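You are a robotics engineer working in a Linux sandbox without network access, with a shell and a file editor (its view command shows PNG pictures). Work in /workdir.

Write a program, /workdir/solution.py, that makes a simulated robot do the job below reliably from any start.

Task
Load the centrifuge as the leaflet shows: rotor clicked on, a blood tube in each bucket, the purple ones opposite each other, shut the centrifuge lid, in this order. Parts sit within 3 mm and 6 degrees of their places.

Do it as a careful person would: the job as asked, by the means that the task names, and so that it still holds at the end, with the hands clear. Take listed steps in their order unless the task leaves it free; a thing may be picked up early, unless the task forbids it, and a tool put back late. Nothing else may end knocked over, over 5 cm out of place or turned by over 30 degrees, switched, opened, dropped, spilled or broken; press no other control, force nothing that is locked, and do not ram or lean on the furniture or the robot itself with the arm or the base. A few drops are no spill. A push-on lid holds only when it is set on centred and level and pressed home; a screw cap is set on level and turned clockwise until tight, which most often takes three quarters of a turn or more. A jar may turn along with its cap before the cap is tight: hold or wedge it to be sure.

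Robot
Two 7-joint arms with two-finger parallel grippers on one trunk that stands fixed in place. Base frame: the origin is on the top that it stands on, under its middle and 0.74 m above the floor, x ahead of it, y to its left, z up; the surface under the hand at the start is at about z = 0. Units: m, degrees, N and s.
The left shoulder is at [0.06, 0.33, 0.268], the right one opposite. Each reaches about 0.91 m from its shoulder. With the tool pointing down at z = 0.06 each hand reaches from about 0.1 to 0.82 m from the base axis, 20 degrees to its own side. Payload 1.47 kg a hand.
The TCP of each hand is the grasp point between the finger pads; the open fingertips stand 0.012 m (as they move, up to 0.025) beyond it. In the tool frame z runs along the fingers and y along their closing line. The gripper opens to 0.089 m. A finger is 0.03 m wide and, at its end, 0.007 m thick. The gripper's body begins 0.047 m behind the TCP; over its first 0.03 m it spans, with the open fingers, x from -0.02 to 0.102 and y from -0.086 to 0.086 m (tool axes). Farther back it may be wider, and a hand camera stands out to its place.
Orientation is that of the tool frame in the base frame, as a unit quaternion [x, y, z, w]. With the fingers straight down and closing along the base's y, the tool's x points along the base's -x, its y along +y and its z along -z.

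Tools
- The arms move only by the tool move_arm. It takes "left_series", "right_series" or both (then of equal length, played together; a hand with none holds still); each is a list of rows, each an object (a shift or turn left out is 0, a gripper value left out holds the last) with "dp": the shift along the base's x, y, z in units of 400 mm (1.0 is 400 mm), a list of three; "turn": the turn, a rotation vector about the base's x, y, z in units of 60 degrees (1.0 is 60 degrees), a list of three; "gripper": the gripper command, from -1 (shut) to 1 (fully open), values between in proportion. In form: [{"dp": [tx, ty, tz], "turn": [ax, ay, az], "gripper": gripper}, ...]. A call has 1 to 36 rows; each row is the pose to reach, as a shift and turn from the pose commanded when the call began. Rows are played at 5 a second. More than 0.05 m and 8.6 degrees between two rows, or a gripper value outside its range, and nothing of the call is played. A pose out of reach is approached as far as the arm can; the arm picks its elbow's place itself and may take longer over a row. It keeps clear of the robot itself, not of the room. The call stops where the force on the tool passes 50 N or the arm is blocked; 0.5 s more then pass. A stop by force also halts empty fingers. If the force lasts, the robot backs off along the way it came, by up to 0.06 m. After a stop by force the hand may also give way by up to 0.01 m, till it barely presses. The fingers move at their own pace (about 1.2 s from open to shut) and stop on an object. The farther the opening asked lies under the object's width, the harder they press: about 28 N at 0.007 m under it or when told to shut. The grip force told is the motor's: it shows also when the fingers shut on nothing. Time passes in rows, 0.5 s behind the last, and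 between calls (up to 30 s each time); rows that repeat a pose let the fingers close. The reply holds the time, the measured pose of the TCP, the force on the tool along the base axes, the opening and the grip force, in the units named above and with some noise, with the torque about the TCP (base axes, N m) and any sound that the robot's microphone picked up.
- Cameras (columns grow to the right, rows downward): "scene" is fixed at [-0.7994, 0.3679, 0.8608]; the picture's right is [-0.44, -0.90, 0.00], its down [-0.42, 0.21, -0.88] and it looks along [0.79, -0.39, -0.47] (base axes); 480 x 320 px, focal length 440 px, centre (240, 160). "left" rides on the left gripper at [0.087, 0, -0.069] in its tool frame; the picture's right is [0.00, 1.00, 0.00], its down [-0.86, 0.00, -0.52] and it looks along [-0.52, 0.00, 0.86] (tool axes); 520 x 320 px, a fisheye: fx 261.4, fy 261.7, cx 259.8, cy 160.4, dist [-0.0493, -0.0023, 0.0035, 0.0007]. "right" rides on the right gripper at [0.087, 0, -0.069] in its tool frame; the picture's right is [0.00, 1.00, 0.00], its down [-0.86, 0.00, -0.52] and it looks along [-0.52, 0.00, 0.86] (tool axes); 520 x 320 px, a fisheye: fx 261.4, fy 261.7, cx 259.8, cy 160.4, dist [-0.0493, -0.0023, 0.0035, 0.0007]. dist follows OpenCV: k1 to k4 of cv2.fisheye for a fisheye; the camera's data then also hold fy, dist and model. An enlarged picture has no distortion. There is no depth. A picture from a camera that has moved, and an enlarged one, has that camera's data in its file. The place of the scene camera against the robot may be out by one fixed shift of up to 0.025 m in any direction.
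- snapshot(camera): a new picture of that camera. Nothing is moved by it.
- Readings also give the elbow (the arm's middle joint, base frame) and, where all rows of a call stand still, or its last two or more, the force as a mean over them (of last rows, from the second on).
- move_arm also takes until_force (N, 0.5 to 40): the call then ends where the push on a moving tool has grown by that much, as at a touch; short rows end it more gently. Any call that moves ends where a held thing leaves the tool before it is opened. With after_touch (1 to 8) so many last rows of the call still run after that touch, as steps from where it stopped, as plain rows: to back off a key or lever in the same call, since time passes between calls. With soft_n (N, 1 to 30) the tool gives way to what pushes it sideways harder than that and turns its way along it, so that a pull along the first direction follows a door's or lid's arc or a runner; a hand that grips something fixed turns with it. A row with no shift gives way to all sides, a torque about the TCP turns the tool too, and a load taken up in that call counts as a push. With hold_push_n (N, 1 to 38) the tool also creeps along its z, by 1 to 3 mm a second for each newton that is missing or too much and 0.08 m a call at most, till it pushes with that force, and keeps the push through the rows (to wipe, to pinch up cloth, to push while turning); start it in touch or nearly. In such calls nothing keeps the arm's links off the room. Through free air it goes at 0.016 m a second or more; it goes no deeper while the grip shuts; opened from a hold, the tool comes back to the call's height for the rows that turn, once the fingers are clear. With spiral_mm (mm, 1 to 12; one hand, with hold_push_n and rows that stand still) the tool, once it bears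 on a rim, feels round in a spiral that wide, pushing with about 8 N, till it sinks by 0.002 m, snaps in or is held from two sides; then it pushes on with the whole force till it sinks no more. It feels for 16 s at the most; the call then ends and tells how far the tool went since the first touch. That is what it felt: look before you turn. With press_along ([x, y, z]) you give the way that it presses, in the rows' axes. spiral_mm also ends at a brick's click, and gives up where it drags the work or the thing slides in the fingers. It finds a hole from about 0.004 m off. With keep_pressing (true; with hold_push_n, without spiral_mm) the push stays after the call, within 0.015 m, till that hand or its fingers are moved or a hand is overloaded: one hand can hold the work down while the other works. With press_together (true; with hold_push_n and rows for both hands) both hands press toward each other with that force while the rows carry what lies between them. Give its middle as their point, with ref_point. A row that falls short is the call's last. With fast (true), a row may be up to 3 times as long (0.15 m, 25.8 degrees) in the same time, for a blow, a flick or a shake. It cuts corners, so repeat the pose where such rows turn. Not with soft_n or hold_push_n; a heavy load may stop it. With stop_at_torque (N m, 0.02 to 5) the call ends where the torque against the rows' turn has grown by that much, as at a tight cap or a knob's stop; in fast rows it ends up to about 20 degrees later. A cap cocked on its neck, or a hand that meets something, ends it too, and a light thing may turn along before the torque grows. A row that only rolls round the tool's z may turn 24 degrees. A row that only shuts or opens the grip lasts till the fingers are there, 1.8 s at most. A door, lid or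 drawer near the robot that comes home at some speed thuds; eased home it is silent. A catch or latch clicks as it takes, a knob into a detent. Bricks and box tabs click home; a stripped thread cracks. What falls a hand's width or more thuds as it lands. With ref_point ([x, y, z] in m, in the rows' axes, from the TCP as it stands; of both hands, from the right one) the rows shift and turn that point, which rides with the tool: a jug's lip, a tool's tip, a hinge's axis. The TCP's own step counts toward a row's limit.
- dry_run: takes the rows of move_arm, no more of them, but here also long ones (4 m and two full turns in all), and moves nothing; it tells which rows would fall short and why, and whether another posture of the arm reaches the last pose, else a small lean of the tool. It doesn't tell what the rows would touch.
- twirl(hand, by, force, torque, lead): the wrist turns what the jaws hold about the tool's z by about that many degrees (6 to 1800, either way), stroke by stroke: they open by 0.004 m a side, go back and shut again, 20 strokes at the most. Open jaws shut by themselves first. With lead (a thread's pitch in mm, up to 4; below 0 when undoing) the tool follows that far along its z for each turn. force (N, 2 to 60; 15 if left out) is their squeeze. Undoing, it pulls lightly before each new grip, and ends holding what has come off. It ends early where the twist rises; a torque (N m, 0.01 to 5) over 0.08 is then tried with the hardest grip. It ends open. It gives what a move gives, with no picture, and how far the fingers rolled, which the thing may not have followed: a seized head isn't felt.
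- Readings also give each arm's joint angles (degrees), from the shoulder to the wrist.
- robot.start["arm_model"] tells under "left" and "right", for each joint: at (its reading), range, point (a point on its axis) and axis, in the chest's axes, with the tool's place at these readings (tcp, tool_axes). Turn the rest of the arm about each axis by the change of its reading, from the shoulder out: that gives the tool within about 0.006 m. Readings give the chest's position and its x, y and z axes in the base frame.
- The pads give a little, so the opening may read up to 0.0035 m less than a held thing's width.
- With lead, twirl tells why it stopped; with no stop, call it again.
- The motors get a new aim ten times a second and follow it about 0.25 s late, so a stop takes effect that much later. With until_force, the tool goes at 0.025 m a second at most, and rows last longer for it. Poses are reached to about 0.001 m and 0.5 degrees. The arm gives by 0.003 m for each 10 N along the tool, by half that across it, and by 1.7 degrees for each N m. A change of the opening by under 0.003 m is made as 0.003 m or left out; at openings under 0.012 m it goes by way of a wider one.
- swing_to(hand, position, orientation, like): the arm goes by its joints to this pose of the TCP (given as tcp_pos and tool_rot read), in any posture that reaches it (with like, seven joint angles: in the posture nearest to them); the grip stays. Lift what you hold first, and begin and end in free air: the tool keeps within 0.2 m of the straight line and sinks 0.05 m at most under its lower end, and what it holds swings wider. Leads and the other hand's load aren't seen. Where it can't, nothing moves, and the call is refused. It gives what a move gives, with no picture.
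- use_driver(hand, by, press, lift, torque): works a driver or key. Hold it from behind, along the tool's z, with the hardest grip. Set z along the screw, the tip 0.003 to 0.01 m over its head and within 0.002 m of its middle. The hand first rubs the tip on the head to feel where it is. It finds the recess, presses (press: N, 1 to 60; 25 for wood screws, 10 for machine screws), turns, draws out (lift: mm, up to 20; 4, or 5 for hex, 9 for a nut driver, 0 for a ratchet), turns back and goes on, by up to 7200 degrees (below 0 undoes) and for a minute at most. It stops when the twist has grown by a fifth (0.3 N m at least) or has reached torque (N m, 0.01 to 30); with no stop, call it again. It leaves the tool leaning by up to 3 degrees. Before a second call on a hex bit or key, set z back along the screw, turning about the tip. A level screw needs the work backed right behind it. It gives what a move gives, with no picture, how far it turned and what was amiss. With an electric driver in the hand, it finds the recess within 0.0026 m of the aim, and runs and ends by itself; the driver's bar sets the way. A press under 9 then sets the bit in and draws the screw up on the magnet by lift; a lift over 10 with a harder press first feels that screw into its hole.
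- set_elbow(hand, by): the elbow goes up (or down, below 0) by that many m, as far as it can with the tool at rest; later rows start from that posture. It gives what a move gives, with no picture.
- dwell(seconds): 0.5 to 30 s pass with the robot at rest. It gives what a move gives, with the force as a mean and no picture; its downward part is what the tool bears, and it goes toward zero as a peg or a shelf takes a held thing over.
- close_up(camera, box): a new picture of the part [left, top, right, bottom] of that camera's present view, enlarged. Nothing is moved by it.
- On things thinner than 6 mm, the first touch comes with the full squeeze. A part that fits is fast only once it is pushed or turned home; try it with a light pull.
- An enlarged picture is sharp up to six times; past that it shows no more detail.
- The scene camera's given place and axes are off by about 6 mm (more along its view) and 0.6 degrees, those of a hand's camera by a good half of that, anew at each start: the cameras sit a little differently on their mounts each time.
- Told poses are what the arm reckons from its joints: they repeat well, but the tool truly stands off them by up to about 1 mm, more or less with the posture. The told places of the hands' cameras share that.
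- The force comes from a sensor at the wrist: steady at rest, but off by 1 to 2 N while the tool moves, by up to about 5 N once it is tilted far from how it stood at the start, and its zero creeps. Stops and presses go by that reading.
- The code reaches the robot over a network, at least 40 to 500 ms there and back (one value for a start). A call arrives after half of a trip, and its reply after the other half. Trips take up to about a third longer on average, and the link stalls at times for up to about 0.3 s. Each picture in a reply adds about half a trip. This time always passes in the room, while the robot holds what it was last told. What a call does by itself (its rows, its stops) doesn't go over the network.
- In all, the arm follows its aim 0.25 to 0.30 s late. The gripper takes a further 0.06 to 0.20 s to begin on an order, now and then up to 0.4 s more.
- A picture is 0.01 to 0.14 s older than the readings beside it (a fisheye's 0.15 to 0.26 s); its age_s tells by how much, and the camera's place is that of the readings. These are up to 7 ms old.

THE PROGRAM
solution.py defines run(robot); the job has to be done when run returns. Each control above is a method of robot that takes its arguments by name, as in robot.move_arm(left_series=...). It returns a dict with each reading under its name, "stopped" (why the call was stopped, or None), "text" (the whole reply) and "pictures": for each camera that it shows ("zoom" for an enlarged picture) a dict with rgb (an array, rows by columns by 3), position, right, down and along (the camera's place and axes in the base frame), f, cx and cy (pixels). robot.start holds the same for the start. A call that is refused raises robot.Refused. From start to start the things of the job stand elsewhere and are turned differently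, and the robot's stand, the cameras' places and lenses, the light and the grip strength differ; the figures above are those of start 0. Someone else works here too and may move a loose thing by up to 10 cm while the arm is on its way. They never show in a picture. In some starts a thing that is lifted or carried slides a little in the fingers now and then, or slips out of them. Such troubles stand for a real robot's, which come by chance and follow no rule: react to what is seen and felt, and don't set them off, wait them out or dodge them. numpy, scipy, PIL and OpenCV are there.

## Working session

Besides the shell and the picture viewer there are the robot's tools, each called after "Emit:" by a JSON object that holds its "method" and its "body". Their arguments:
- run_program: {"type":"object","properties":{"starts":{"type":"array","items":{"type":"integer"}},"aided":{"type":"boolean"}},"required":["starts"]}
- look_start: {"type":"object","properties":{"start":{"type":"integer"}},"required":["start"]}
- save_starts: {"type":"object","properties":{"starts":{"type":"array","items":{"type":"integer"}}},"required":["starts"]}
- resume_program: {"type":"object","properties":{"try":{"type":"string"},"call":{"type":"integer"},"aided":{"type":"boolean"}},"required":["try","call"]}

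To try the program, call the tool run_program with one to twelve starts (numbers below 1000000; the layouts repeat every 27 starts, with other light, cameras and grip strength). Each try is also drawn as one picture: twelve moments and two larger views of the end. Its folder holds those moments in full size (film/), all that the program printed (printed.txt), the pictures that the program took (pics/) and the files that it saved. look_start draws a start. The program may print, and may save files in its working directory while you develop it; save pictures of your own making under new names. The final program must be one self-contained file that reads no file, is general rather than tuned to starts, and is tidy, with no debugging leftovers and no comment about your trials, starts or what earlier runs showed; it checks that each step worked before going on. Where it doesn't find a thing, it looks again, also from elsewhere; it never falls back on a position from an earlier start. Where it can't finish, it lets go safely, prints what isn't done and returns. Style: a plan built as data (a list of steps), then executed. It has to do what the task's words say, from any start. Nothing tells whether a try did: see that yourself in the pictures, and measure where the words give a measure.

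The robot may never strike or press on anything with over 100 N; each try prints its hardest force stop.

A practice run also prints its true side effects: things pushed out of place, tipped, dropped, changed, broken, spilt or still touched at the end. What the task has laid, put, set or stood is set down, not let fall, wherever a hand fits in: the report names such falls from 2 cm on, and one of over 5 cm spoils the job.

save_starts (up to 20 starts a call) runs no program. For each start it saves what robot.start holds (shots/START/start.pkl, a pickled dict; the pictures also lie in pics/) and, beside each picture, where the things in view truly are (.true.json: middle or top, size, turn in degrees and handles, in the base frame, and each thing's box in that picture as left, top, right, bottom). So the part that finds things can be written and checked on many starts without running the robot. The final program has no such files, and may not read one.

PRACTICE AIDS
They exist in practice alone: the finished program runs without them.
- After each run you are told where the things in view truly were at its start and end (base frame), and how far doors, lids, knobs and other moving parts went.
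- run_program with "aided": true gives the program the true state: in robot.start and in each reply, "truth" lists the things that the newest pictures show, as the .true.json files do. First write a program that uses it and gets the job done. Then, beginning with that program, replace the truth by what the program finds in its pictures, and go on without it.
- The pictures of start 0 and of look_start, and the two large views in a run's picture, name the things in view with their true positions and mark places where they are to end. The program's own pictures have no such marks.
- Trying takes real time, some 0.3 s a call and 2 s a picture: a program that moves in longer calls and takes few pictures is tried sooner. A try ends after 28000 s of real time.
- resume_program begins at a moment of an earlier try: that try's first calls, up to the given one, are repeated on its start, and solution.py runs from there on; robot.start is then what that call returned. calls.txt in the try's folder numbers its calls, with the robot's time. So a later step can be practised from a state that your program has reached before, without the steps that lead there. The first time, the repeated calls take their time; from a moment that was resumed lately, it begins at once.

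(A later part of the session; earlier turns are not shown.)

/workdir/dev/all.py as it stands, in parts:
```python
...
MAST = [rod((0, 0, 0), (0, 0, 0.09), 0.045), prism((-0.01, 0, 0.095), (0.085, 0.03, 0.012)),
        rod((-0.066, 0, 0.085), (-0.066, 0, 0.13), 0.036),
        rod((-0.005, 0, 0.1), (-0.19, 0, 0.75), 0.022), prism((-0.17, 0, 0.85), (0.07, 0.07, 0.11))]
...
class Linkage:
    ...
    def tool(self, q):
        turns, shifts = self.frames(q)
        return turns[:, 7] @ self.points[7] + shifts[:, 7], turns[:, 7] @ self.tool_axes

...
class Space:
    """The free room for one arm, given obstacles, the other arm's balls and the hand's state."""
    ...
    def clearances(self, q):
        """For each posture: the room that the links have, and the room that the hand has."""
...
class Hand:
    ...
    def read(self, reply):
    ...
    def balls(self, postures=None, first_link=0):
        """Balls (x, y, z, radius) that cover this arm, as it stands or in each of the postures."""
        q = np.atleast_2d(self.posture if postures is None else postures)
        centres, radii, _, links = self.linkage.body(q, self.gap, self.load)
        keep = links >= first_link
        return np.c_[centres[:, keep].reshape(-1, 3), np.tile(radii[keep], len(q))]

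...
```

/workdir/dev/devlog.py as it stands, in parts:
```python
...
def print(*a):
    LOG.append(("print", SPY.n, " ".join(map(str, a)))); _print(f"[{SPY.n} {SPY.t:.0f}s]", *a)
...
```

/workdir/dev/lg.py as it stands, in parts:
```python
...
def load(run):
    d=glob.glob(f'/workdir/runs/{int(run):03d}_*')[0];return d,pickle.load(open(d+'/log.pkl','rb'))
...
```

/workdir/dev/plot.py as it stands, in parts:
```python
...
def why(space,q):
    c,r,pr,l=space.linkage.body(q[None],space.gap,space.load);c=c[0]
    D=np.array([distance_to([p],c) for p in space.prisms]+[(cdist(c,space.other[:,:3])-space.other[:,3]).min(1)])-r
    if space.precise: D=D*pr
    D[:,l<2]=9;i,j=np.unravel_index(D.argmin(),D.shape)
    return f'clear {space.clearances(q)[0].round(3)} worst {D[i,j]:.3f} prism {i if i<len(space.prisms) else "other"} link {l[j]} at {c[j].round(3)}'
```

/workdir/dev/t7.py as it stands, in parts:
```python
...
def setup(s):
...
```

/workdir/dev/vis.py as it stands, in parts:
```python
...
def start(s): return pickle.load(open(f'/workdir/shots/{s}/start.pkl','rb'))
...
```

```bash
cd /workdir && cat dev/src/7_job.py
```

```text
# ---------------------------------------------------------------- the job
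STILL = np.zeros(3)


class Job:
    """Both hands at the bench, and the steps that they can carry out."""

    def __init__(self, robot):
        self.robot = robot
        self.hands = [Hand(robot, side) for side in ("left", "right")]
        self.bench = None
        self.last_hand = None
        self.cells = self.unseen = None
        self.failures = []       # place and tool turn of each look or grasp that came to nothing

    def other(self, hand):
        return self.hands[1 - self.hands.index(hand)]

    @property
    def workers(self):
        """The hands that reach the centrifuge."""
        return [hand for hand in self.hands if hand.spindle is not None]

    # ------------------------------------------------------------ getting about
    def column(self, hand):
        """Balls that cover what an arm cannot move out of the way."""
        x, y, _ = hand.linkage.shoulder
        return np.array([(x, y, z, 0.052) for z in np.linspace(0.03, 0.28, 8)] + [(x, y, 0.0, 0.065)])

    def far_space(self, hand, other=None):
        prisms = self.bench.from_afar() if self.bench else MAST + [slab(0.4)]
        other = self.other(hand).balls() if other is None else other
        return Space(hand.linkage, prisms, other, max(hand.gap, 0.03), hand.load)

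    def near_space(self, hand, gap, prisms):
        return Space(hand.linkage, prisms, self.column(self.other(hand)), gap, precise=True)

    def check_move(self, hand):
        """Raise if the last move was stopped, noting whether the load is still there."""
        reason = hand.stopped
        if reason and hand.load:
            where = hand.held
            hand.open(0.0)
            if hand.gap < hand.load.kind.width - 0.005:
                hand.load = None
                self.miss(where.top, 0.2)
                raise Trouble(f"the {where.kind.name} slipped out of the fingers")
        if reason:
            raise Trouble(reason)

    def go(self, hand, goal):
        for _ in range(4):
            route = self.far_space(hand).route(hand.posture, goal, hand.barred)
            if route is None:
                break
            for posture in [p for a, b in zip([hand.posture, *route], route) for p in legs(hand.linkage, a, b)]:
                if not hand.swing(posture):
                    break
                self.check_move(hand)
            else:
                return
        raise Trouble(f"no free way for the {hand.side} arm")

    def make_way(self, hand, postures):
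        """Raise the other arm out of the way if it is near where this one is going."""
        idle = self.other(hand)
        wanted = hand.balls(np.vstack([np.linspace(hand.posture, postures[0], 4)[1:], postures]), 2)
        now = idle.distance(idle.posture, wanted)[0]
        if now > 0.1:
            return
        space, parks = self.far_space(idle), raised_postures(idle)
        rooms = space.clearance(parks)
        parks, rooms = parks[rooms > 0.02], rooms[rooms > 0.02]
        distances, places = idle.distance(parks, wanted), idle.linkage.tool(parks)[0]
        merits = (3 * np.minimum(distances, 0.12) + np.minimum(distances, 0.25) + 6 * np.minimum(rooms, 0.05)
                  + 0.3 * np.minimum(np.linalg.norm(places - self.bench.spindle, axis=1), 0.85)
                  - 0.04 * np.abs(parks - idle.posture).max(1))
        for best in np.argsort(-merits)[:4]:
            if distances[best] > now + 0.02 and space.route(idle.posture, parks[best]) is not None:
                return self.go(idle, parks[best])

    def approach(self, hand, postures):
        """Bring the hand to the first of the postures, with all of them free of the other arm."""
        self.make_way(hand, postures)
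        if hand.distance(postures, self.other(hand).balls()).min() < 0.01:
            hand.barred.append(postures[0])
            raise Trouble("the other arm is in the way")
        self.go(hand, postures[0])
        self.last_hand = hand

    # ------------------------------------------------------------ finding things
    def find_centrifuge(self):
        views = [View(self.robot.start["pictures"][hand.side]) for hand in self.hands]
        found = [spot_bowl(view) for view in views]
        for hand, roll in [(hand, roll) for roll in (0.0, 2.0, -2.0, 1.0, -1.0) for hand in self.hands]:
            if max(score for _, score in found) > 0.55:
                break
            self.go(hand, np.r_[hand.posture[:6], roll])
            views.append(hand.look())
            found.append(spot_bowl(views[-1]))
        spindle, score = max(found, key=lambda f: f[1])
        if score < 0.45:
            raise Trouble("the centrifuge is not in sight")
        self.bench = Bench(spindle, spot_heading(views, spindle))

    def measure_centrifuge(self):
        """Each hand that reaches the bowl pictures it from four sides, which also trues its camera."""
        bench = self.bench
        for hand in sorted(self.hands, key=lambda h: apart(h.linkage.shoulder, bench.spindle)):
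            bowl = bench.spindle + RIM_Z * UP
            postures = rolls_over(hand, self.far_space(hand, self.column(self.other(hand))), bowl)
            if hand.spindle is not None or postures is None:
                continue
            self.approach(hand, postures)
            pictures = []
            for posture in postures:
                if pictures and not hand.swing(posture):
                    continue
                self.check_move(hand)
                pictures.append(hand.zoom(bowl, 0.15).picture)
            fix, spindle, degrees, share = fit_centrifuge(pictures, bench.spindle, bench.degrees)
            if share < 0.4:
                raise Trouble("the bowl does not look as it should")
            hand.fix, hand.spindle = fix, spindle
            hand.white = housing_white([View(p, fix) for p in pictures], spindle)
            if len(self.workers) == 1:
                bench.spindle, bench.degrees = spindle, degrees
        if not self.workers:
            raise Trouble("no hand reaches the centrifuge")

    def survey(self, hand, view, balls=None):
        """Bring the list of waiting parts up to date with a wide picture."""
        bench, screens = self.bench, self.bench.screens()
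        balls = np.vstack([h.balls() for h in self.hands]) if balls is None else balls

        def visible(part):
            points = np.array([part.top, part.at(0.02), part.at(0.05)])
            clear = in_sight(view.place, points, screens, 70) & past_balls(view.place, points, balls)
            return bench.covers(part.top) and clear[:2].all() and (clear[2] or part.kind is not BUCKET)

        for kind in STOCK:
            found = [part for part in spot_standing(view, kind) if visible(part)]
            for known in [part for part in bench.waiting if part.kind is kind]:
                twin = min(found, key=lambda p: apart(p.top, known.top), default=None)
                if twin and apart(twin.top, known.top) < min(0.024, twin.doubt + known.doubt):
                    found.remove(twin)
                    known.score = max(known.score, twin.score)
                    if twin.doubt < known.doubt:
                        known.top, known.doubt = twin.top, twin.doubt
                elif coverage(view, known.top[None], screens)[0] > 0.7 and visible(known):
                    known.score -= 0.3
            bench.waiting += found
        bench.waiting = [part for part in bench.waiting if part.score > 0.15]
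        self.unseen *= 1 - 0.85 * coverage(view, self.cells, screens)

    def miss(self, place, spread):
        """Something should lie near this place: look there first."""
        self.unseen += 3 * np.exp(-0.5 * (np.linalg.norm((self.cells - place)[:, :2], axis=1) / spread) ** 2)

    @cached_property
    def vantages(self):
        """Postures to look from: hand, posture, and how well each cell shows from there."""
        found, screens = [], self.bench.screens()
        for hand in self.hands:
            poses = [(level(hand.linkage.shoulder, z) + radius * compass(bearing), tool_down(bearing + yaw, 15))
                     for bearing in np.arange(-150.0, 151.0, 25.0) for yaw in (0, 75, -75, 130, -130)
                     for radius, z in ((0.24, 0.33), (0.4, 0.33), (0.55, 0.27))]
            places, turns = (np.array(column) for column in zip(*poses))
            postures, holds = hand.linkage.solve(places, turns)
            holds &= self.far_space(hand, self.column(self.other(hand))).clearance(postures) > 0.04
            found += [(hand, q, coverage(hand.view_from(p, r), self.cells, screens))
                      for q, p, r in zip(postures[holds], places[holds], turns[holds])]
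        return found

    def search(self):
        """Take a wide picture of the part of the bench that has been seen least."""
        def merit(vantage):
            hand, posture, shown = vantage
            effort = np.abs(posture - hand.posture).max() + 1.5 * (hand is not self.last_hand)
            return shown @ self.unseen / (1 + 0.12 * effort)

        best = max(range(len(self.vantages)), key=lambda i: merit(self.vantages[i]))
        hand, posture, _ = self.vantages.pop(best)
        self.approach(hand, posture[None])
        self.survey(hand, hand.look())

    def survey_bench(self):
        bench = self.bench
        self.cells = bench.cells()
        self.unseen = np.where(np.linalg.norm(self.cells - bench.spindle, axis=1) < 0.5, 1.0, 0.2)
        for hand in self.hands:
            at_start = [h.balls(np.radians(self.robot.start[f"{h.side}_joint angles"])) for h in self.hands]
            self.survey(hand, View(hand.lens, hand.fix, hand.white), np.vstack(at_start))
        for _ in range(6):
            sure = [part.kind for part in bench.waiting if part.score > 0.3 + 0.25 * (part.kind is BUCKET)]
            if all(sure.count(kind) >= count for kind, count in STOCK.items()):
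                break
            self.search()

    # ------------------------------------------------------------ taking a part
    def plan_grasp(self, part, number):
        """The best way to take this part such that the same hand can also seat it."""
        bench, kind, best = self.bench, part.kind, Way(None, np.inf)
        prisms = bench.close_by(without=part)
        failed = [turn[:, 0] for place, turn in self.failures if apart(place, part.top) < 0.02]
        repeats = sum(2.0 * np.maximum(compass(YAWS) @ side, 0) ** 2 for side in failed)
        for lean in LEANS:
            for hand in self.workers:
                extra = abs(lean) / 16 + 0.8 * (hand is not self.last_hand)
                if extra >= best.cost:
                    continue
                way = way_to_take(hand, self.near_space(hand, wide_gap(kind), prisms), part, lean, extra + repeats)
                if way.cost < best.cost:
                    load = in_tool_frame(part, way.places[2], way.turns[2])
                    way.cost += self.plan_seating(hand, load, number).cost
                    best = cheapest([best, way])
        return best

    def plan_seating(self, hand, load, number):
        space = self.near_space(hand, narrow_gap(load.kind), self.bench.close_by())
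        return way_to_seat(hand, space, load, self.bench.seat(load.kind, number, hand.spindle))

    def choose(self, kind, number):
        """A waiting part of this kind and the way to it. Looks around if there is none."""
        def trust(part):
            return min(part.score, 0.7) - 0.2 * sum(apart(p, part.top) < 0.02 for p, _ in self.failures)

        for looks in range(10):
            bar = 0.3 + 0.15 * (kind is BUCKET) if looks < 3 else -0.3
            parts = [part for part in self.bench.waiting if part.kind is kind and trust(part) >= bar]
            for part in sorted(parts, key=lambda p: 0.2 * apart(p.top, self.last_hand.linkage.shoulder) - trust(p)):
                way = self.plan_grasp(part, number)
                if np.isfinite(way.cost):
                    return part, way
            self.search()
        raise Trouble(f"no {kind.name} found within reach")

    def examine(self, hand, part):
        """The part as a close picture shows it, or None if it does not stand there."""
        kind = part.kind
        view = hand.zoom(part.at(0.02), 0.08 if kind is ROTOR else 0.05)
        guesses = [p for p in spot_standing(view, kind) if apart(p.top, part.top) < 0.024]
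        freedoms = [(X, STILL, 0.01), (Y, STILL, 0.01)] + [(STILL, UP, 10)] * (kind is ROTOR)
        for guess in guesses[:2]:
            if kind is ROTOR:
                guess = turn_rotor(view, fit_part(view, guess, freedoms[:2], hand.gap, rings=False)[0])
            seen, share = fit_part(view, guess, freedoms, hand.gap)
            if share > 0.5:
                return replace(seen, score=1.0, doubt=0.003)
        return None

    def take(self, kind, number):
        bench = self.bench
        for _ in range(8):
            part, way = self.choose(kind, number)
            hand = way.hand
            hand.open(wide_gap(kind))
            self.approach(hand, way.postures)
            seen = self.examine(hand, part)
            bench.waiting.remove(part)
            if seen is None:
                self.failures.append((part.top, hand.turn))
                self.miss(part.top, 0.08)
                self.survey(hand, hand.look())
            elif apart(seen.top, part.top) > 0.012:
                bench.waiting.append(seen)
            else:
                self.grasp(hand, seen, way.places + seen.top - part.top)
                return hand
        raise Trouble(f"no {kind.name} was where it seemed to be")

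    def grasp(self, hand, part, places):
        kind = part.kind
        over, _, at, lifted, away = places
        if kind in TUBES:
            self.bench.rack.append(part.top)
        hand.slide(over)
        if hand.slide(at, step=0.005, until_force=6):
            hand.open(0.0)
        if abs(hand.gap - kind.width + 0.001) > 0.004:
            hand.open(wide_gap(kind))
            hand.slide(over)
            self.failures.append((part.top, hand.turn))
            self.miss(part.top, 0.08)
            self.survey(hand, hand.look())
            raise Trouble(f"the fingers missed the {kind.name}")
        hand.load = in_tool_frame(part, hand.place, hand.turn)
        hand.load.top[1] = 0.0
        hand.follow([(p, hand.aim[1]) for p in (*np.linspace(at, lifted, 5)[1:], *np.linspace(lifted, away, 4)[1:])])
        self.check_move(hand)

    # ------------------------------------------------------------ seating a part
    def examine_load(self, hand):
        """See how the part lies in the fingers now."""
        kind = hand.load.kind
        view = hand.zoom(hand.held.at(0.03), 0.07 if kind is ROTOR else 0.05)
        x, y, z = view.tool_turn.T
        held = hand.load.carried(view.tool_place, view.tool_turn)
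        freedoms = [(x, STILL, 0.0015), (y, STILL, 0.0005), (z, STILL, 0.005), (STILL, y, 2.0)]
        freedoms += [(STILL, held.axes[:, 2], 3.0)] * (kind is ROTOR)
        seen, share = fit_part(view, held, freedoms, hand.gap)
        if share > 0.5:
            hand.load = in_tool_frame(seen, view.tool_place, view.tool_turn)

    def insert(self, hand, number):
        """Lower the held part into its seat until it bears on something."""
        kind = hand.load.kind
        seat = self.bench.seat(kind, number, hand.spindle)
        way = self.plan_seating(hand, hand.load, number)
        if not np.isfinite(way.cost):
            raise Trouble(f"the {kind.name} cannot be brought to its seat")
        self.approach(hand, way.postures)
        axes = way.turns[0] @ hand.load.axes
        self.examine_load(hand)
        turn = axes @ hand.load.axes.T
        at = seat.top - turn @ hand.load.top
        depth = kind.entry_z + kind.length - kind.seat_z
        hand.slide(at + (depth + 0.012) * UP, turn)
        self.check_move(hand)
        hand.slide(at - 0.005 * UP, step=0.004, until_force=4)
        if hand.place[2] > at[2] + 0.005:
            hand.follow([hand.aim] * 2, hold_push_n=8, spiral_mm=6, press_along=[0, 0, -1])
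            hand.aim = hand.place, hand.turn
        if hand.place[2] > at[2] + 0.012:
            hand.slide(level(hand.place, way.places[0, 2]))
            raise Trouble(f"the {kind.name} did not go into its seat")
        return seat

    def click_on(self, hand):
        """Press the rotor down until it snaps on, then try it with a light pull."""
        for force in (30, 38):
            touching = hand.place
            hand.slide(touching - 0.018 * UP, step=0.0008, until_force=force)
            snapped = hand.clicked
            hand.slide(hand.place + 0.0003 * hand.force[2] * UP)
            pressed = hand.place
            hand.slide(pressed + 0.007 * UP, step=0.001, until_force=5)
            fast = hand.place[2] < pressed[2] + 0.005 and bool(hand.stopped)
            hand.slide(pressed)
            if snapped or fast:
                return
        hand.slide(hand.place + 0.08 * UP)
        raise Trouble("the rotor did not snap on")

    def check_seat(self, hand, seat):
        """Look whether the part sits in its seat, and note it if it does."""
        kind = seat.kind
        view = hand.zoom(seat.at(0.02), 0.075 if kind is ROTOR else 0.04)
        freedoms = [(X, STILL, 0.0015), (Y, STILL, 0.0015), (UP, STILL, 0.003)]
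        if kind is ROTOR:
            seat, freedoms = turn_rotor(view, seat), freedoms + [(STILL, UP, 10)]
        seen, share = fit_part(view, seat, freedoms, hand.gap)
        if share < 0.45 or np.linalg.norm(seen.top - seat.top) > 0.005:
            return False
        if kind is ROTOR:
            self.bench.rotor_degrees = self.bench.degrees + wrap(heading(seen.axes[:, 0]) - self.bench.degrees, 60)
        self.bench.seated.append(seat)
        return True

    def load(self, kind, number):
        hand = next((h for h in self.hands if h.load), None) or self.take(kind, number)
        seat = self.insert(hand, number)
        if kind is ROTOR:
            self.click_on(hand)
        hand.open(narrow_gap(kind))
        hand.load = None
        hand.slide(level(hand.place, 0.215))
        if not self.check_seat(hand, seat):
            raise Trouble(f"the {kind.name} is not in its seat")

    # ------------------------------------------------------------ the lid, and the end
    def plan_shutting(self, hand):
        bench = self.bench
        bench.spindle = hand.spindle
        fixed = bench.fixtures() + [slab(0.0), bench.box(0 * UP, (0, 0, 0.05), (0.12, 0.145, 0.055))]
        spaces = [self.near_space(hand, 0.075, fixed + bench.lid(angle, spare=0.012)) for angle in LID_ANGLES]
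        return way_to_shut(hand, spaces, bench)

    def shut_lid(self):
        """Take the lid by the sides of its tab and ease it down."""
        bench = self.bench
        way = cheapest(self.plan_shutting(hand) for hand in self.workers)
        if not np.isfinite(way.cost):
            raise Trouble("the lid is out of reach")
        hand = way.hand
        bench.spindle = hand.spindle
        self.approach(hand, way.postures)
        hand.open(0.075)
        print("lid", spot_lid(hand.zoom(bench.tab(LID_OPEN), 0.06), bench))
        if hand.slide(way.places[1], step=0.005, until_force=6):
            hand.open(TAB_WIDTH - 0.003)
        leans = Slerp(LID_ANGLES[::-1], Rotation.from_matrix(way.turns[-2:0:-1]))
        angles = LID_OPEN - (LID_OPEN - 4) * np.sin(np.linspace(0, np.pi / 2, 31)[1:]) ** 2
        hand.follow([(tab_grip(bench, a, r), r) for a, r in zip(angles, leans(angles).as_matrix())])
        hand.slide(way.places[-2] - 0.004 * UP, way.turns[-2], step=0.001, until_force=12)
        hand.open(0.072)
        hand.slide(way.places[-1])
        bench.lid_angle = 0.0
        print("lid", spot_lid(hand.zoom(bench.tab(0.0), 0.06), bench))

    def stand_clear(self):
        for hand in self.hands:
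            if hand.place[2] < 0.28:
                hand.slide(level(hand.place, 0.3))


@dataclass(frozen=True)
class Step:
    words: str
    action: callable
    arguments: tuple = ()


PLAN = [
    Step("find the centrifuge", Job.find_centrifuge),
    Step("measure the centrifuge", Job.measure_centrifuge),
    Step("look for the parts", Job.survey_bench),
    Step("click the rotor on", Job.load, (ROTOR, 0)),
    *(Step(f"hang a bucket in ring {n + 1}", Job.load, (BUCKET, n)) for n in range(6)),
    *(Step(f"put a red tube in bucket {n + 1}", Job.load, (RED, n)) for n in (1, 2, 4, 5)),
    *(Step(f"put a purple tube in bucket {n + 1}", Job.load, (PURPLE, n)) for n in (0, 3)),
    Step("shut the lid", Job.shut_lid),
    Step("take the hands away", Job.stand_clear),
]


def carry_out(job, step, attempts=4):
    for _ in range(attempts):
        try:
            step.action(job, *step.arguments)
            return True
        except Trouble as trouble:
            print(f"{step.words}: {trouble}")
    return False


def run(robot):
    job = Job(robot)
    for index, step in enumerate(PLAN):
        if not carry_out(job, step):
            print("Not done: " + "; ".join(later.words for later in PLAN[index:]))
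            return
    print("The centrifuge is loaded and shut.")
```

```bash
cd /workdir && cat dev/devlog.py dev/lg.py dev/lib.py dev/mock.py dev/t7.py dev/plot.py dev/p1.py dev/t2.py
```

```text
# ================================================================ development only
import pickle, time, traceback
LOG = []
class Spy:
    def __init__(s, robot):
        s.r = robot; s.start = robot.start; s.Refused = robot.Refused; s.n = 0; s.t = 0; s.truth = robot.start.get("truth")
    def __getattr__(s, name):
        def call(**kw):
            s.n += 1
            try: r = getattr(s.r, name)(**kw)
            except s.r.Refused as e:
                LOG.append(("refused", s.n, name, kw, str(e))); raise
            s.t = r.get("t", s.t); s.truth = r.get("truth", s.truth)
            LOG.append(("call", s.n, name, kw, {k: v for k, v in r.items() if k != "pictures"}, {k: {a: b for a, b in p.items() if a != "rgb"} for k, p in r["pictures"].items()}))
            return r
        return call
def _wrap(name, describe):
    old = globals()[name]
    def new(*a, **k):
        r = old(*a, **k); LOG.append((name, SPY.n, describe(a, k, r))); return r
    globals()[name] = new
def _p(p): return dict(kind=p.kind.name, top=p.top.copy(), axes=p.axes.copy(), score=p.score)
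_wrap("fit_part", lambda a, k, r: dict(guess=_p(a[1]), seen=_p(r[0]), share=r[1], free=len(a[2]), gap=a[3], tool=(a[0].tool_place, a[0].tool_turn), white=a[0].white))
_wrap("fit_centrifuge", lambda a, k, r: r)
def _method(name):
    old = getattr(Job, name)
    def new(self, *a, **k):
        LOG.append(("enter", SPY.n, name, [x.side if isinstance(x, Hand) else x.name if isinstance(x, Kind) else x if isinstance(x, int) else None for x in a]))
        r = old(self, *a, **k)
        if name == "survey": LOG.append(("waiting", SPY.n, [_p(p) for p in self.bench.waiting]))
        if name == "choose": LOG.append(("chosen", SPY.n, _p(r[0]), r[1].hand.side, r[1].cost, r[1].turns[0]))
        return r
    setattr(Job, name, new)
for _n in "survey search choose examine grasp insert examine_load click_on check_seat shut_lid make_way set_down".split():
    if hasattr(Job, _n): _method(_n)
_run, _print = run, print
def print(*a):
    LOG.append(("print", SPY.n, " ".join(map(str, a)))); _print(f"[{SPY.n} {SPY.t:.0f}s]", *a)
def run(robot):
    global SPY
    SPY = Spy(robot); t = time.time()
    try: _run(SPY)
    except Exception: print(traceback.format_exc()[-1500:])
    finally:
        pickle.dump(LOG, open("log.pkl", "wb")); print(f"real {time.time()-t:.0f}s cpu {time.process_time():.0f}s")
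import sys,pickle,glob,numpy as np
from scipy.spatial.transform import Rotation as R
def load(run):
    d=glob.glob(f'/workdir/runs/{int(run):03d}_*')[0];return d,pickle.load(open(d+'/log.pkl','rb'))
def f(v,k=1,n=0): return '['+' '.join(f'{x*k:.{n}f}' for x in v)+']'
def show(run,a=0,b=10**9,brief=False):
    d,L=load(run)
    for e in L:
        if not a<=e[1]<=b: continue
        if e[0]=='call':
            _,n,name,kw,r,p=e
            if name in('close_up','snapshot','dry_run'):
                if not brief: print(n,name,kw.get('camera'))
                continue
            h=kw.get('hand') or [k[:-7] for k in kw if k.endswith('_series')][0]
            extra=[l for l in r['text'].split('\n') if not l.startswith(('t:','left_','right_','chest','left joints','right joints','stopped in row'))]
            if brief and not(r['stopped'] or extra): continue
            s=f"{n} {r['t']:.0f}s {h[0]} {name[:5]} {f(r[h+'_tcp_pos'],1000,1)} F{f(r[h+'_ft_force'],1,1)} g{r[h+'_finger_gap']*1000:.1f}"
            if name=='swing_to': s+=f" q{f(r[h+'_joint angles'])} dq{np.abs(np.array(r[h+'_joint angles'])-kw['like']).max():.0f}"
            else:
                rows=kw[h+'_series'];s+=f" {len(rows)}r "+(f(rows[-1]['dp'],400) if 'dp' in rows[-1] else '')+' '.join(f'{k}={v}' for k,v in kw.items() if not k.endswith('series'))
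            if r['stopped']: s+=' STOP '+(r['stopped'][:18] if 'as was asked' in r['stopped'] else r['stopped'][:150])
            print(s,' | '.join(extra)[:260])
        elif e[0]=='fit_part':
            x=e[2];print('   fit',x['guess']['kind'],x['free'],f(x['seen']['top'],1000,1),'d',f(x['seen']['top']-x['guess']['top'],1000,1),f"tilt {np.degrees(np.arccos(min(1,x['seen']['axes'][:,2]@x['guess']['axes'][:,2]))):.1f} share {x['share']:.2f}")
        elif e[0]=='fit_centrifuge': print('   cal',f(e[2][0][:3],1000,1),f(e[2][0][3:],57.3,2),f(e[2][1],1000,1),round(e[2][2],2),round(e[2][3],2))
        elif e[0]=='waiting': print('   waiting',' '.join(f"{p['kind'][:2]}{f(p['top'][:2],1000)}{p['score']:.1f}" for p in e[2]))
        elif e[0]=='chosen': print('   chosen',e[2]['kind'],f(e[2]['top'][:2],1000),e[3],round(e[4],1),'lean',round(np.degrees(np.arcsin(e[5][2,0]))))
        elif e[0]=='enter':
            if e[2] in('search','shut_lid','set_down'): print('  >',e[2])
        elif e[0]=='refused': print(e[1],'REFUSED',e[2],f(e[3].get('like',[])),e[4][:300])
        else: print('  ##',e[2][:200])
if __name__=='__main__':
    a=[x for x in sys.argv[1:] if x!='-b'];show(a[0],*map(int,a[1:]),brief='-b' in sys.argv)
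import glob
exec(compile(''.join(open(f).read() for f in sorted(glob.glob('/workdir/dev/src/*.py'))),'/workdir/dev/all.py','exec'))
open('/workdir/dev/all.py','w').write(''.join(open(f).read() for f in sorted(glob.glob('/workdir/dev/src/*.py'))))
"""offline planner test: perception replaced by the truth, motion by ideal kinematics"""
import sys,time; sys.path.insert(0,'/workdir/dev')
from lib import *
import vis
class Mock:
    class Refused(Exception): pass
    def __init__(s,start): s.start=start; s.swings=0; s.travel=0
def fake(job):
    def swing(h,q):
        job.robot.swings+=1; job.robot.travel+=np.degrees(np.abs(q-h.posture).max())
        p,r=h.linkage.tool(q[None]);h.place,h.turn,h.posture=p[0],r[0],q;h.aim=(p[0],r[0]);h.stopped=None;return True
    for h in job.hands: h.swing=lambda q,h=h:swing(h,q)
def put(h,q):
    p,r=h.linkage.tool(q[None]);h.place,h.turn,h.posture=p[0],r[0],q
def lean_of(R): return round(float(np.degrees(np.arcsin(R[2,0]))))
def trial(s,seed=None):
    d=vis.start(s);c,r,b=vis.cframe(s);c=c+0.012*b;T=vis.truth(s)
    job=Job(Mock(d));fake(job);B=job.bench=Bench(c,heading(r));out=[];t0=time.process_time()
    for hand in sorted(job.hands,key=lambda h:apart(h.linkage.shoulder,c)):
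        P=rolls_over(hand,job.far_space(hand,job.column(job.other(hand))),c+RIM_Z*UP)
        if P is None: out.append(hand.side[0].upper()+'-');continue
        job.approach(hand,P);put(hand,P[-1]);hand.spindle=c;out.append(hand.side[0].upper()+str(round(np.degrees(np.arccos(-hand.turn[2,2]+-1e-9)))))
    for t in T:
        k={'rotor':ROTOR,'bucket':BUCKET,'blood tube':RED}.get(t['name'])
        if k: B.waiting.append(Part(k,level(t['centre'],k.rest_z),np.eye(3),1.0))
    B.rotor_degrees=B.degrees
    for k in (ROTOR,BUCKET,RED):
        n=0
        for part in sorted([p for p in B.waiting if p.kind is k],key=lambda p:apart(p.top,job.last_hand.linkage.shoulder)):
            try:
                w=job.plan_grasp(part,n)
                if not np.isfinite(w.cost): out.append(f'!!{k.name[0]}{part.top[:2].round(3)}');continue
                h=w.hand;job.approach(h,w.postures);B.waiting.remove(part);h.gap=k.width
                h.load=in_tool_frame(part,w.places[2],w.turns[2]);put(h,w.postures[-1])
                v=job.plan_seating(h,h.load,n);job.approach(h,v.postures);h.load=None;put(h,v.postures[0])
                B.seated.append(B.seat(k,n,c));n+=1
                L=lean_of(w.turns[0]);out.append(f"{h.side[0].upper()}{w.cost:.1f}"+(f'/{L}' if L else ''))
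            except Trouble as e: out.append(f'!!{e}{part.top[:2].round(3)}');h.load=None
        out.append('|')
    w=cheapest(job.plan_shutting(h) for h in job.workers)
    if np.isfinite(w.cost):
        try: job.approach(w.hand,w.postures)
        except Trouble as e: out.append(f'!!{e}')
        out.append(f'lid {w.hand.side[0]} {w.cost:.1f} {lean_of(w.turns[0])} {lean_of(w.turns[-1])}')
    else: out.append('!!lid')
    print(s,' '.join(out),'swings',job.robot.swings,round(job.robot.travel),f'cpu {time.process_time()-t0:.0f}',flush=True)
if __name__=='__main__':
    for s in (map(int,sys.argv[1:]) if sys.argv[1:] else range(27)): trial(s)
from mock import *
def setup(s):
    d=vis.start(s);c,r,b=vis.cframe(s);c=c+0.012*b;T=vis.truth(s)
    job=Job(Mock(d));fake(job);B=job.bench=Bench(c,heading(r));B.rotor_degrees=B.degrees
    for h in job.hands:h.spindle=c
    for t in T:
        k={'rotor':ROTOR,'bucket':BUCKET,'blood tube':RED}.get(t['name'])
        if k: B.waiting.append(Part(k,level(t['centre'],k.rest_z),np.eye(3),1.0))
    job.last_hand=job.hands[1]
    return job,B
if __name__=='__main__':
  for s in range(27):
    job,B=setup(s);B.seated.append(B.seat(ROTOR,0,B.spindle))
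    for part in B.waiting:
        if part.kind is RED: continue
        if part.kind is ROTOR: keep=B.seated;B.seated=[]
        w=job.plan_grasp(part,0)
        if w.cost>6:
            print(s,part.kind.name,part.top[:2].round(3),round(w.cost,1))
            for h in job.hands:
                o=[]
                for lean in (-42,-30,-18,-8,0,8,18,30,42,60):
                    a=way_to_take(h,job.near_space(h,wide_gap(part.kind),B.close_by(part)),part,lean)
                    if np.isfinite(a.cost): o.append(f"{lean}:{a.cost:.1f}+{job.plan_seating(h,in_tool_frame(part,a.places[2],a.turns[2]),0).cost:.1f}")
                print('    ',h.side,' '.join(o),flush=True)
        if part.kind is ROTOR: B.seated=keep
from lib import *
from PIL import Image
def top(job,extra=(),title='',S=330):
    W=560;im=np.full((W,W,3),255,np.uint8)
    def px(p): return (int(W/2-p[1]*S),int(W*0.62-p[0]*S))
    B=job.bench
    g=np.stack(np.meshgrid((W*0.62-np.arange(0,W,2))/S,(W/2-np.arange(0,W,2))/S,indexing='ij'),-1)
    for z,col in ((0.06,215),(0.25,170)):
        P=np.concatenate([g,np.full(g.shape[:2]+(1,),z)],-1)
        m=distance_to(B.fixtures()+B.housing(RIM_RADIUS)+B.lid(B.lid_angle),P)<0
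        im[np.kron(m,np.ones((2,2)))>0]=col
    for p in B.waiting+B.seated: cv2.circle(im,px(p.top),max(2,int(p.kind.width/2*S)),{'blue':(0,0,255),'dark':(0,0,0),'red':(255,0,0),'purple':(160,0,200)}[p.kind.tint],-1)
    for balls,col in [(job.hands[0].balls(),(0,140,0)),(job.hands[1].balls(),(230,120,0))]+[(b,(0,170,230)) for b in extra]:
        for b in balls: cv2.circle(im,px(b),int(b[3]*S),col,1,cv2.LINE_AA)
    cv2.putText(im,title,(4,16),0,0.5,(0,0,0));cv2.rectangle(im,(0,0),(W-1,W-1),(0,0,0));return im
def save(ims,f='/workdir/v/m1.png',cols=3):
    while len(ims)%cols: ims.append(ims[0]*0+255)
    Image.fromarray(np.vstack([np.hstack(ims[i:i+cols]) for i in range(0,len(ims),cols)])).save(f)
def why(space,q):
    c,r,pr,l=space.linkage.body(q[None],space.gap,space.load);c=c[0]
    D=np.array([distance_to([p],c) for p in space.prisms]+[(cdist(c,space.other[:,:3])-space.other[:,3]).min(1)])-r
    if space.precise: D=D*pr
    D[:,l<2]=9;i,j=np.unravel_index(D.argmin(),D.shape)
    return f'clear {space.clearances(q)[0].round(3)} worst {D[i,j]:.3f} prism {i if i<len(space.prisms) else "other"} link {l[j]} at {c[j].round(3)}'
def _run(robot):
    job=Job(robot);job.bench=Bench(np.array([0.385,-0.18,0]),-45.);L,R=job.hands
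    def ik(h,p,turn,sw=0): return h.linkage.solve(np.array([p],float),turn[None],sw)[0][0]
    def rob(h,q): return Space(h.linkage,MAST,job.other(h).balls(),h.gap).clearances(q)[0].round(3)
    def probe(h,pts,T,tag):
        job.go(h,ik(h,pts[0],T));last=None
        for p in pts[1:]:
            q=ik(h,p,T)
            if not h.swing(q): break
            last=q
        h.barred.clear();print(tag,'ok',h.place,rob(h,h.posture),'refused',p.round(3),rob(h,q))
        h.slide(p);print('   slide',h.place,h.stopped,rob(h,h.posture))
        print('   back by swing',h.swing(ik(h,pts[0],T)));h.barred.clear();h.slide(pts[0])
    for h in job.hands:h.open(0.053)
    job.go(R,np.radians([-120,10,0,60,0,110,0.]))
    col=np.array([0.06,-0.33,0]);u=compass(np.float64(55))
    for yaw in (55,145):
        probe(L,[col+r*u+0.17*UP for r in (0.26,0.22,0.2,0.19,0.18,0.17,0.16,0.15,0.14)],tool_down(yaw),f'L other {yaw}')
    probe(L,[np.array([r,0,0.17]) for r in (0.2,0.14,0.12,0.1,0.09,0.08,0.07,0.06,0.05)],tool_down(0),'L mast')
    job.go(L,np.radians([0,-10,0,60,0,110,0.]))
    for lean,yaw in ((-30,55),(0,145)):
        probe(R,[col+r*u+0.17*UP for r in (0.26,0.2,0.18,0.16,0.15,0.14,0.13,0.12,0.11,0.1,0.09,0.08)],tool_down(yaw,lean),f'R own {yaw} {lean}')
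import sys,time,pickle; sys.path.insert(0,'/workdir/dev')
from lib import *
from PIL import Image
import vis
L5=pickle.load(open('runs/005_start0/log.pkl','rb'));L6=pickle.load(open('runs/006_start0/log.pkl','rb'))
fix=np.load('v/cal0b.npy')[:6]; print(fix)
for l in (L6[7],L6[8],L6[13]):
    p=l['pic'];print(p['position'],p['along'],p['cx'],p['cy'],p.get('age_s'),l['state']['right_tcp_pos'],View(p).tool_place)
t=time.time();print(fit_centrifuge([L5[i]['pic'] for i in (7,14)],np.array([0.38,-0.175,0]),-42),time.time()-t)
ims=[]
def show(v,part,txt):
    im=(255*(v.picture['rgb']/255.)**0.6).astype(np.uint8).copy()
    P=[outline_marks(v,part)[0]]+([ring_marks(v,part)[0]] if part.kind is ROTOR else [])
    for u in v.project(np.vstack(P)): cv2.circle(im,(int((u[0]-.5)*16),int((u[1]-.5)*16)),16,(0,255,0),-1,cv2.LINE_AA,4)
    cv2.putText(im,txt,(4,16),0,0.5,(255,255,0));ims.append(im)
O=np.zeros(3)
for l,k in ((L5[17],BUCKET),(L5[19],BUCKET),(L6[10],BUCKET),(L5[21],ROTOR),(L5[22],ROTOR),(L6[15],RED)):
    v=View(l['pic'],fix);t=time.time();c=spot_standing(v,k)
    if not c: print('none',k.name);continue
    g=c[0]
    if k is ROTOR:g=turn_rotor(v,g)
    p,s=fit_part(v,g,[(X,O,0.01),(Y,O,0.01)]+[(O,UP,10)]*(k is ROTOR))
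    print(k.name,[round(x.score,2) for x in c],g.top.round(4),p.top.round(4),round(wrap(heading(p.axes[:,0]),60),1),round(s,2),round(time.time()-t,2));show(v,p,f'{s:.2f}')
for l,k in ((L6[8],ROTOR),(L6[12],BUCKET),(L6[13],BUCKET),(L6[17],RED),(L6[18],RED)):
    v=View(l['pic'],fix);T=v.tool_turn
    g=Part(k,np.array([0,0,fingertip(k.width)-k.grip_depth]),np.diag([1.,-1,-1])).carried(v.tool_place,T)
    if k is ROTOR:g=turn_rotor(v,g)
    p,s=fit_part(v,g,[(T[:,0],O,0.003),(T[:,1],O,0.0007),(T[:,2],O,0.005),(O,T[:,1],5)]+[(O,g.axes[:,2],10)]*(k is ROTOR))
    print('held',k.name,(T.T@(p.top-v.tool_place)*1000).round(1),(T.T@(p.at(k.length)-v.tool_place)*1000).round(1),round(wrap(heading(p.axes[:,0]),60),1),round(s,2));show(v,p,f'{s:.2f}')
C=np.array([0.3855,-0.181,0]);t=C+0.048*compass(-45.)
for l,k,c in ((L6[9],ROTOR,C),(L6[14],BUCKET,t),(L6[19],RED,t)):
    v=View(l['pic'],fix);g=Part(k,level(c,k.seat_z),np.eye(3))
    if k is ROTOR:g=turn_rotor(v,g)
    p,s=fit_part(v,g,[(X,O,0.002),(Y,O,0.002),(UP,O,0.003)]+[(O,UP,10)]*(k is ROTOR))
    print('seated',k.name,((p.top-g.top)*1000).round(1),round(wrap(heading(p.axes[:,0]),60),1),round(s,2));show(v,p,f'{s:.2f}')
while len(ims)%5: ims.append(ims[0]*0)
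Image.fromarray(cv2.resize(np.vstack([np.hstack(ims[i:i+5]) for i in range(0,len(ims),5)]),None,fx=0.7,fy=0.7,interpolation=cv2.INTER_AREA)).save('v/m1.png')
```

View /workdir/start0/pics/000_scene.png

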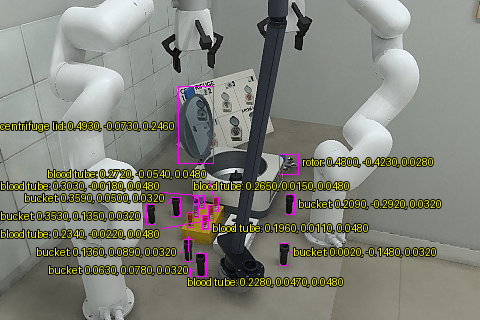

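```bash
cd /workdir && ls runs/008_start0 runs/008_start0/pics | head -80; cat runs/008_start0/printed.txt | cut -c1-220 | head -40; python3 dev/lg.py 008 | cut -c1-250 | tail -50
```

```text
runs/008_start0:
calls.txt
film
film.png
log.pkl
pics
printed.txt
solution.py

runs/008_start0/pics:
000_left.json
000_left.png
000_right.json
000_right.png
000_scene.json
000_scene.png
003_zoom.json
003_zoom.png
006_zoom.json
006_zoom.png
008_zoom.json
008_zoom.png
011_zoom.json
011_zoom.png
018_zoom.json
018_zoom.png
021_zoom.json
021_zoom.png
024_zoom.json
024_zoom.png
026_zoom.json
026_zoom.png
033_right.json
033_right.png
035_right.json
035_right.png
040_zoom.json
040_zoom.png
050_zoom.json
050_zoom.png
061_zoom.json
061_zoom.png
[57 98s] hang a bucket in ring 1: no free way for the left arm
[61 105s] hang a bucket in ring 1: no free way for the left arm
[66 114s] hang a bucket in ring 1: no free way for the left arm
[68 118s] hang a bucket in ring 1: no free way for the left arm
[68 118s] Not done: hang a bucket in ring 1; hang a bucket in ring 2; hang a bucket in ring 3; hang a bucket in ring 4; hang a bucket in ring 5; hang a bucket in ring 6; put a red tube in bucket 2; put a red tube in buck
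[68 118s] real 186s cpu 17s
32 close_up right
   fit rotor 2 [481.0 -423.2 56.0] d [0.1 3.3 0.0] tilt 0.0 share 0.70
   fit rotor 3 [481.0 -423.3 56.0] d [-0.0 -0.1 0.0] tilt 0.0 share 0.74
33 55s r move_ [480.9 -422.6 135.2] F[0.1 0.2 0.4] g54.0 1r [3 -0 -0] 
34 59s r move_ [480.7 -423.4 57.2] F[0.1 0.0 0.2] g54.0 16r [0 0 -77]until_force=6 
35 61s r move_ [480.8 -423.3 57.5] F[0.1 0.0 0.3] g27.7 1r  
36 63s r move_ [480.5 -423.1 167.8] F[0.1 0.1 -1.2] g27.7 7r [0 0 110] 
37 65s r swing [438.1 -287.3 329.9] F[0.4 0.3 -1.6] g27.7 q[6 -19 1 119 0 80 145] dq1 
38 67s r swing [385.3 -181.7 219.4] F[0.7 0.7 -1.6] g27.7 q[24 -21 0 139 0 62 145] dq1 
39 close_up right
   fit rotor 5 [386.5 -179.4 215.9] d [1.3 1.9 -1.7] tilt 5.4 share 0.69
40 68s r move_ [384.2 -184.1 171.2] F[-0.3 -0.1 -1.3] g27.7 2r [-1 -2 -49] 
41 71s r move_ [384.2 -183.1 142.6] F[0.2 1.7 -1.5] g27.7 10r [0 0 -37]until_force=4 STOP stopped in row 10  
42 76s r move_ [384.8 -181.5 137.2] F[2.4 4.3 -2.9] g27.7 23r [0 0 -18]until_force=30 STOP stopped in row 23  heard: snap
43 78s r move_ [384.9 -181.5 137.2] F[-0.3 0.7 0.2] g27.7 1r [1 2 -1] 
44 79s r move_ [384.9 -181.4 137.2] F[-0.9 0.1 -0.7] g27.7 8r [0 0 8]until_force=5 STOP stopped in row 5 ( 
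45 80s r move_ [384.9 -181.4 137.2] F[-3.0 1.0 0.6] g27.7 1r [0 0 -0] 
46 82s r move_ [385.8 -181.8 137.4] F[-0.5 0.2 0.1] g47.6 1r  
47 83s r move_ [386.0 -183.1 215.2] F[0.0 0.2 -0.1] g47.6 4r [1 -0 78] 
48 close_up right
   fit rotor 4 [385.4 -180.7 137.1] d [-0.2 0.2 1.1] tilt 0.0 share 0.75
   chosen bucket [208 -294] left 3.3 lean 0
49 87s l move_ [-1.0 77.4 732.6] F[0.3 0.2 0.2] g52.9 1r  
50 90s r swing [510.7 -478.9 284.5] F[0.1 0.2 0.1] g47.6 q[-8 -8 -12 119 3 60 141] dq0 
51 91s r swing [343.5 -836.7 341.5] F[-0.3 0.3 0.2] g47.6 q[-37 8 -25 94 2 63 140] dq2 
52 93s r swing [-38.4 -987.0 408.8] F[-0.4 0.8 0.3] g47.6 q[-67 24 -38 70 2 66 140] dq2 
53 94s r swing [-394.0 -886.1 479.7] F[-0.5 0.3 0.3] g47.6 q[-97 41 -51 45 2 69 140] dq3 
54 97s l swing [95.6 -179.6 558.0] F[0.4 0.3 0.3] g52.9 q[81 5 4 61 2 95 45] dq0 
55 REFUSED swing_to [77 36 0 62 -0 82 -43] it found no way there; nothing moved
56 98s l swing [179.2 -166.8 429.7] F[0.3 -0.1 0.2] g52.9 q[76 12 1 69 -0 100 45] dq1 
57 REFUSED swing_to [77 39 0 78 -0 64 -43] it found no way there; nothing moved
  ## hang a bucket in ring 1: no free way for the left arm
   chosen bucket [208 -294] left 3.3 lean 0
58 102s l move_ [178.2 -166.8 430.0] F[-0.1 0.2 0.4] g52.9 1r  
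59 REFUSED swing_to [60 39 29 62 -18 83 -32] it found no way there; nothing moved
60 105s l swing [177.6 -167.4 480.7] F[0.1 0.1 0.5] g52.9 q[74 19 5 49 -2 112 -32] dq4 
61 REFUSED swing_to [57 42 29 77 -21 66 -32] it found no way there; nothing moved
  ## hang a bucket in ring 1: no free way for the left arm
   chosen bucket [208 -294] left 3.2 lean 0
62 109s l move_ [177.5 -167.2 480.7] F[-0.1 0.1 0.3] g52.9 1r  
63 110s r swing [-632.6 -617.6 533.3] F[-0.6 0.1 0.1] g47.6 q[-125 41 -53 46 2 54 139] dq2 
64 REFUSED swing_to [95 40 -29 72 19 73 -54] it found no way there; nothing moved
65 114s l swing [261.3 -298.8 263.7] F[0.3 -0.5 0.4] g52.9 q[72 36 -13 66 31 78 -77] dq4 
66 REFUSED swing_to [96 42 -29 77 21 66 -54] it found no way there; nothing moved
  ## hang a bucket in ring 1: no free way for the left arm
   chosen bucket [208 -294] left 3.6 lean 8
67 118s l move_ [261.3 -298.8 263.9] F[0.2 -0.5 0.6] g52.9 1r  
68 REFUSED swing_to [74 34 0 86 8 56 -66] it found no way there; nothing moved
  ## hang a bucket in ring 1: no free way for the left arm
  ## Not done: hang a bucket in ring 1; hang a bucket in ring 2; hang a bucket in ring 3; hang a bucket in ring 4; hang a bucket in ring 5; hang a bucket in ring 6; put a red tube in bucket 2; put a red tu
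```

```bash
cd /workdir && cat > dev/t9.py <<'EOF'
from t7 import *
from lg import load
from plot import *
job,B=setup(0);L,R=job.hands
d,LOG=load(8);last=None
for e in LOG:
    if e[0]=='call' and e[2] in('swing_to','move_arm'):
        last=e[4]
    if e[0]=='refused':
        L.read(last);R.read(last);q=np.radians(e[3]['like'])
        sp=Space(L.linkage,MAST,R.balls(),L.gap)
        p,r=L.linkage.tool(q[None])
        print(e[1],p[0].round(3),'x',r[0][:,0].round(2),why(sp,q))
        path=np.linspace(L.posture,q,30);print('    path',sp.clearances(path).min(0).round(3), 'R q',np.degrees(R.posture).round(0))
print(vis.start(0)['arm_model']['left'])
EOF
cd dev && OMP_NUM_THREADS=1 python3 t9.py; cd ..; cat runs/010_start0/printed.txt | cut -c1-250
```

```text
55 [ 0.208 -0.294  0.255] x [-0.5  -0.87 -0.  ] clear [0.074 0.052] worst 0.052 prism other link 7 at [ 0.157 -0.369  0.334]
    path [0.068 0.052] R q [-97.  41. -51.  45.   2.  69. 140.]
57 [ 0.208 -0.294  0.135] x [-0.5  -0.87 -0.  ] clear [0.065 0.033] worst 0.033 prism other link 7 at [ 0.157 -0.369  0.214]
    path [0.065 0.033] R q [-97.  41. -51.  45.   2.  69. 140.]
59 [ 0.208 -0.294  0.255] x [-0.46 -0.89  0.  ] clear [0.074 0.05 ] worst 0.050 prism other link 7 at [ 0.158 -0.268  0.3  ]
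    path [0.068 0.05 ] R q [-97.  41. -51.  45.   2.  69. 140.]
61 [ 0.208 -0.294  0.135] x [-0.5  -0.87  0.  ] clear [0.065 0.033] worst 0.033 prism other link 7 at [ 0.157 -0.369  0.214]
    path [0.065 0.033] R q [-97.  41. -51.  45.   2.  69. 140.]
64 [ 0.208 -0.294  0.185] x [-0.52 -0.85  0.  ] clear [0.073 0.031] worst 0.031 prism other link 7 at [ 0.155 -0.368  0.264]
    path [0.073 0.027] R q [-125.   41.  -53.   46.    2.   54.  139.]
66 [ 0.208 -0.294  0.135] x [-0.5  -0.87  0.  ] clear [0.065 0.033] worst 0.033 prism other link 7 at [ 0.157 -0.369  0.214]
    path [0.065 0.033] R q [-125.   41.  -53.   46.    1.   54.  139.]
68 [ 0.216 -0.286  0.135] x [-0.7  -0.7   0.14] clear [0.072 0.024] worst 0.024 prism other link 7 at [ 0.155 -0.337  0.226]
    path [0.071 0.024] R q [-125.   41.  -53.   46.    1.   54.  139.]
{'at': [49.29, 3.82, 4.78, 64.7, -0.35, 111.49, -126.1], 'range': [[-175.0, 175.0], [-116.0, 118.0], [-175.0, 175.0], [-3.0, 181.0], [-175.0, 175.0], [-95.0, 178.0], [-175.0, 175.0]], 'point': [[0.06, 0.33, 0.0], [0.06, 0.33, 0.0], [0.0727, 0.3152, 0.2924], [0.1035, 0.2728, 0.2889], [0.2747, 0.0384, 0.4865], [0.2747, 0.0384, 0.4865], [0.3195, -0.023, 0.3895]], 'axis': [[0.0, 0.0, -1.0], [0.758, 0.6523, 0.0], [-0.0434, 0.0505, -0.9978], [0.8096, 0.5869, -0.0056], [-0.5477, 0.7521, -0.3665], [0.8084, 0.5887, 0.0001], [-0.0001, 0.0, 1.0]], 'slides': [False, False, False, False, False, False, False], 'tcp': [0.3195, -0.023, 0.2397], 'tool_axes': [[-1.0, 0.0006, -0.0001], [0.0006, 1.0, 0.0], [0.0001, 0.0, -1.0]]}
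[14 26s] L other 55 ok [ 0.1403 -0.2156  0.1706] [0.064 0.056] refused [ 0.14  -0.215  0.17 ] [0.064 0.056]
[15 27s]    slide [ 0.1403 -0.2152  0.1702] None [0.064 0.056]
[16 28s]    back by swing True
[27 45s] L other 145 ok [ 0.1402 -0.2152  0.1704] [0.064 0.013] refused [ 0.14  -0.215  0.17 ] [0.064 0.014]
[28 46s]    slide [ 0.1402 -0.2149  0.1703] None [0.064 0.014]
[29 48s]    back by swing True
[39 63s] L mast ok [0.0501 0.0002 0.1697] [0.053 0.037] refused [0.05 0.   0.17] [0.054 0.037]
[40 64s]    slide [0.0503 0.0003 0.1697] None [0.053 0.037]
[41 65s]    back by swing True
[60 93s] R own 55 -30 ok [ 0.1125 -0.2557  0.17  ] [0.033 0.16 ] refused [ 0.106 -0.264  0.17 ] [0.024 0.162]
[61 94s]    slide [ 0.1103 -0.2584  0.1699] None [0.03 0.16]
[62 96s]    back by swing True
[71 107s] R own 145 0 ok [ 0.1405 -0.2155  0.1702] [0.021 0.15 ] refused [ 0.135 -0.224  0.17 ] [0.012 0.153]
[72 108s]    slide [ 0.1402 -0.2166  0.1701] None [0.021 0.15 ]
[73 111s]    back by swing True
[74 112s] real 132s cpu 1s
```

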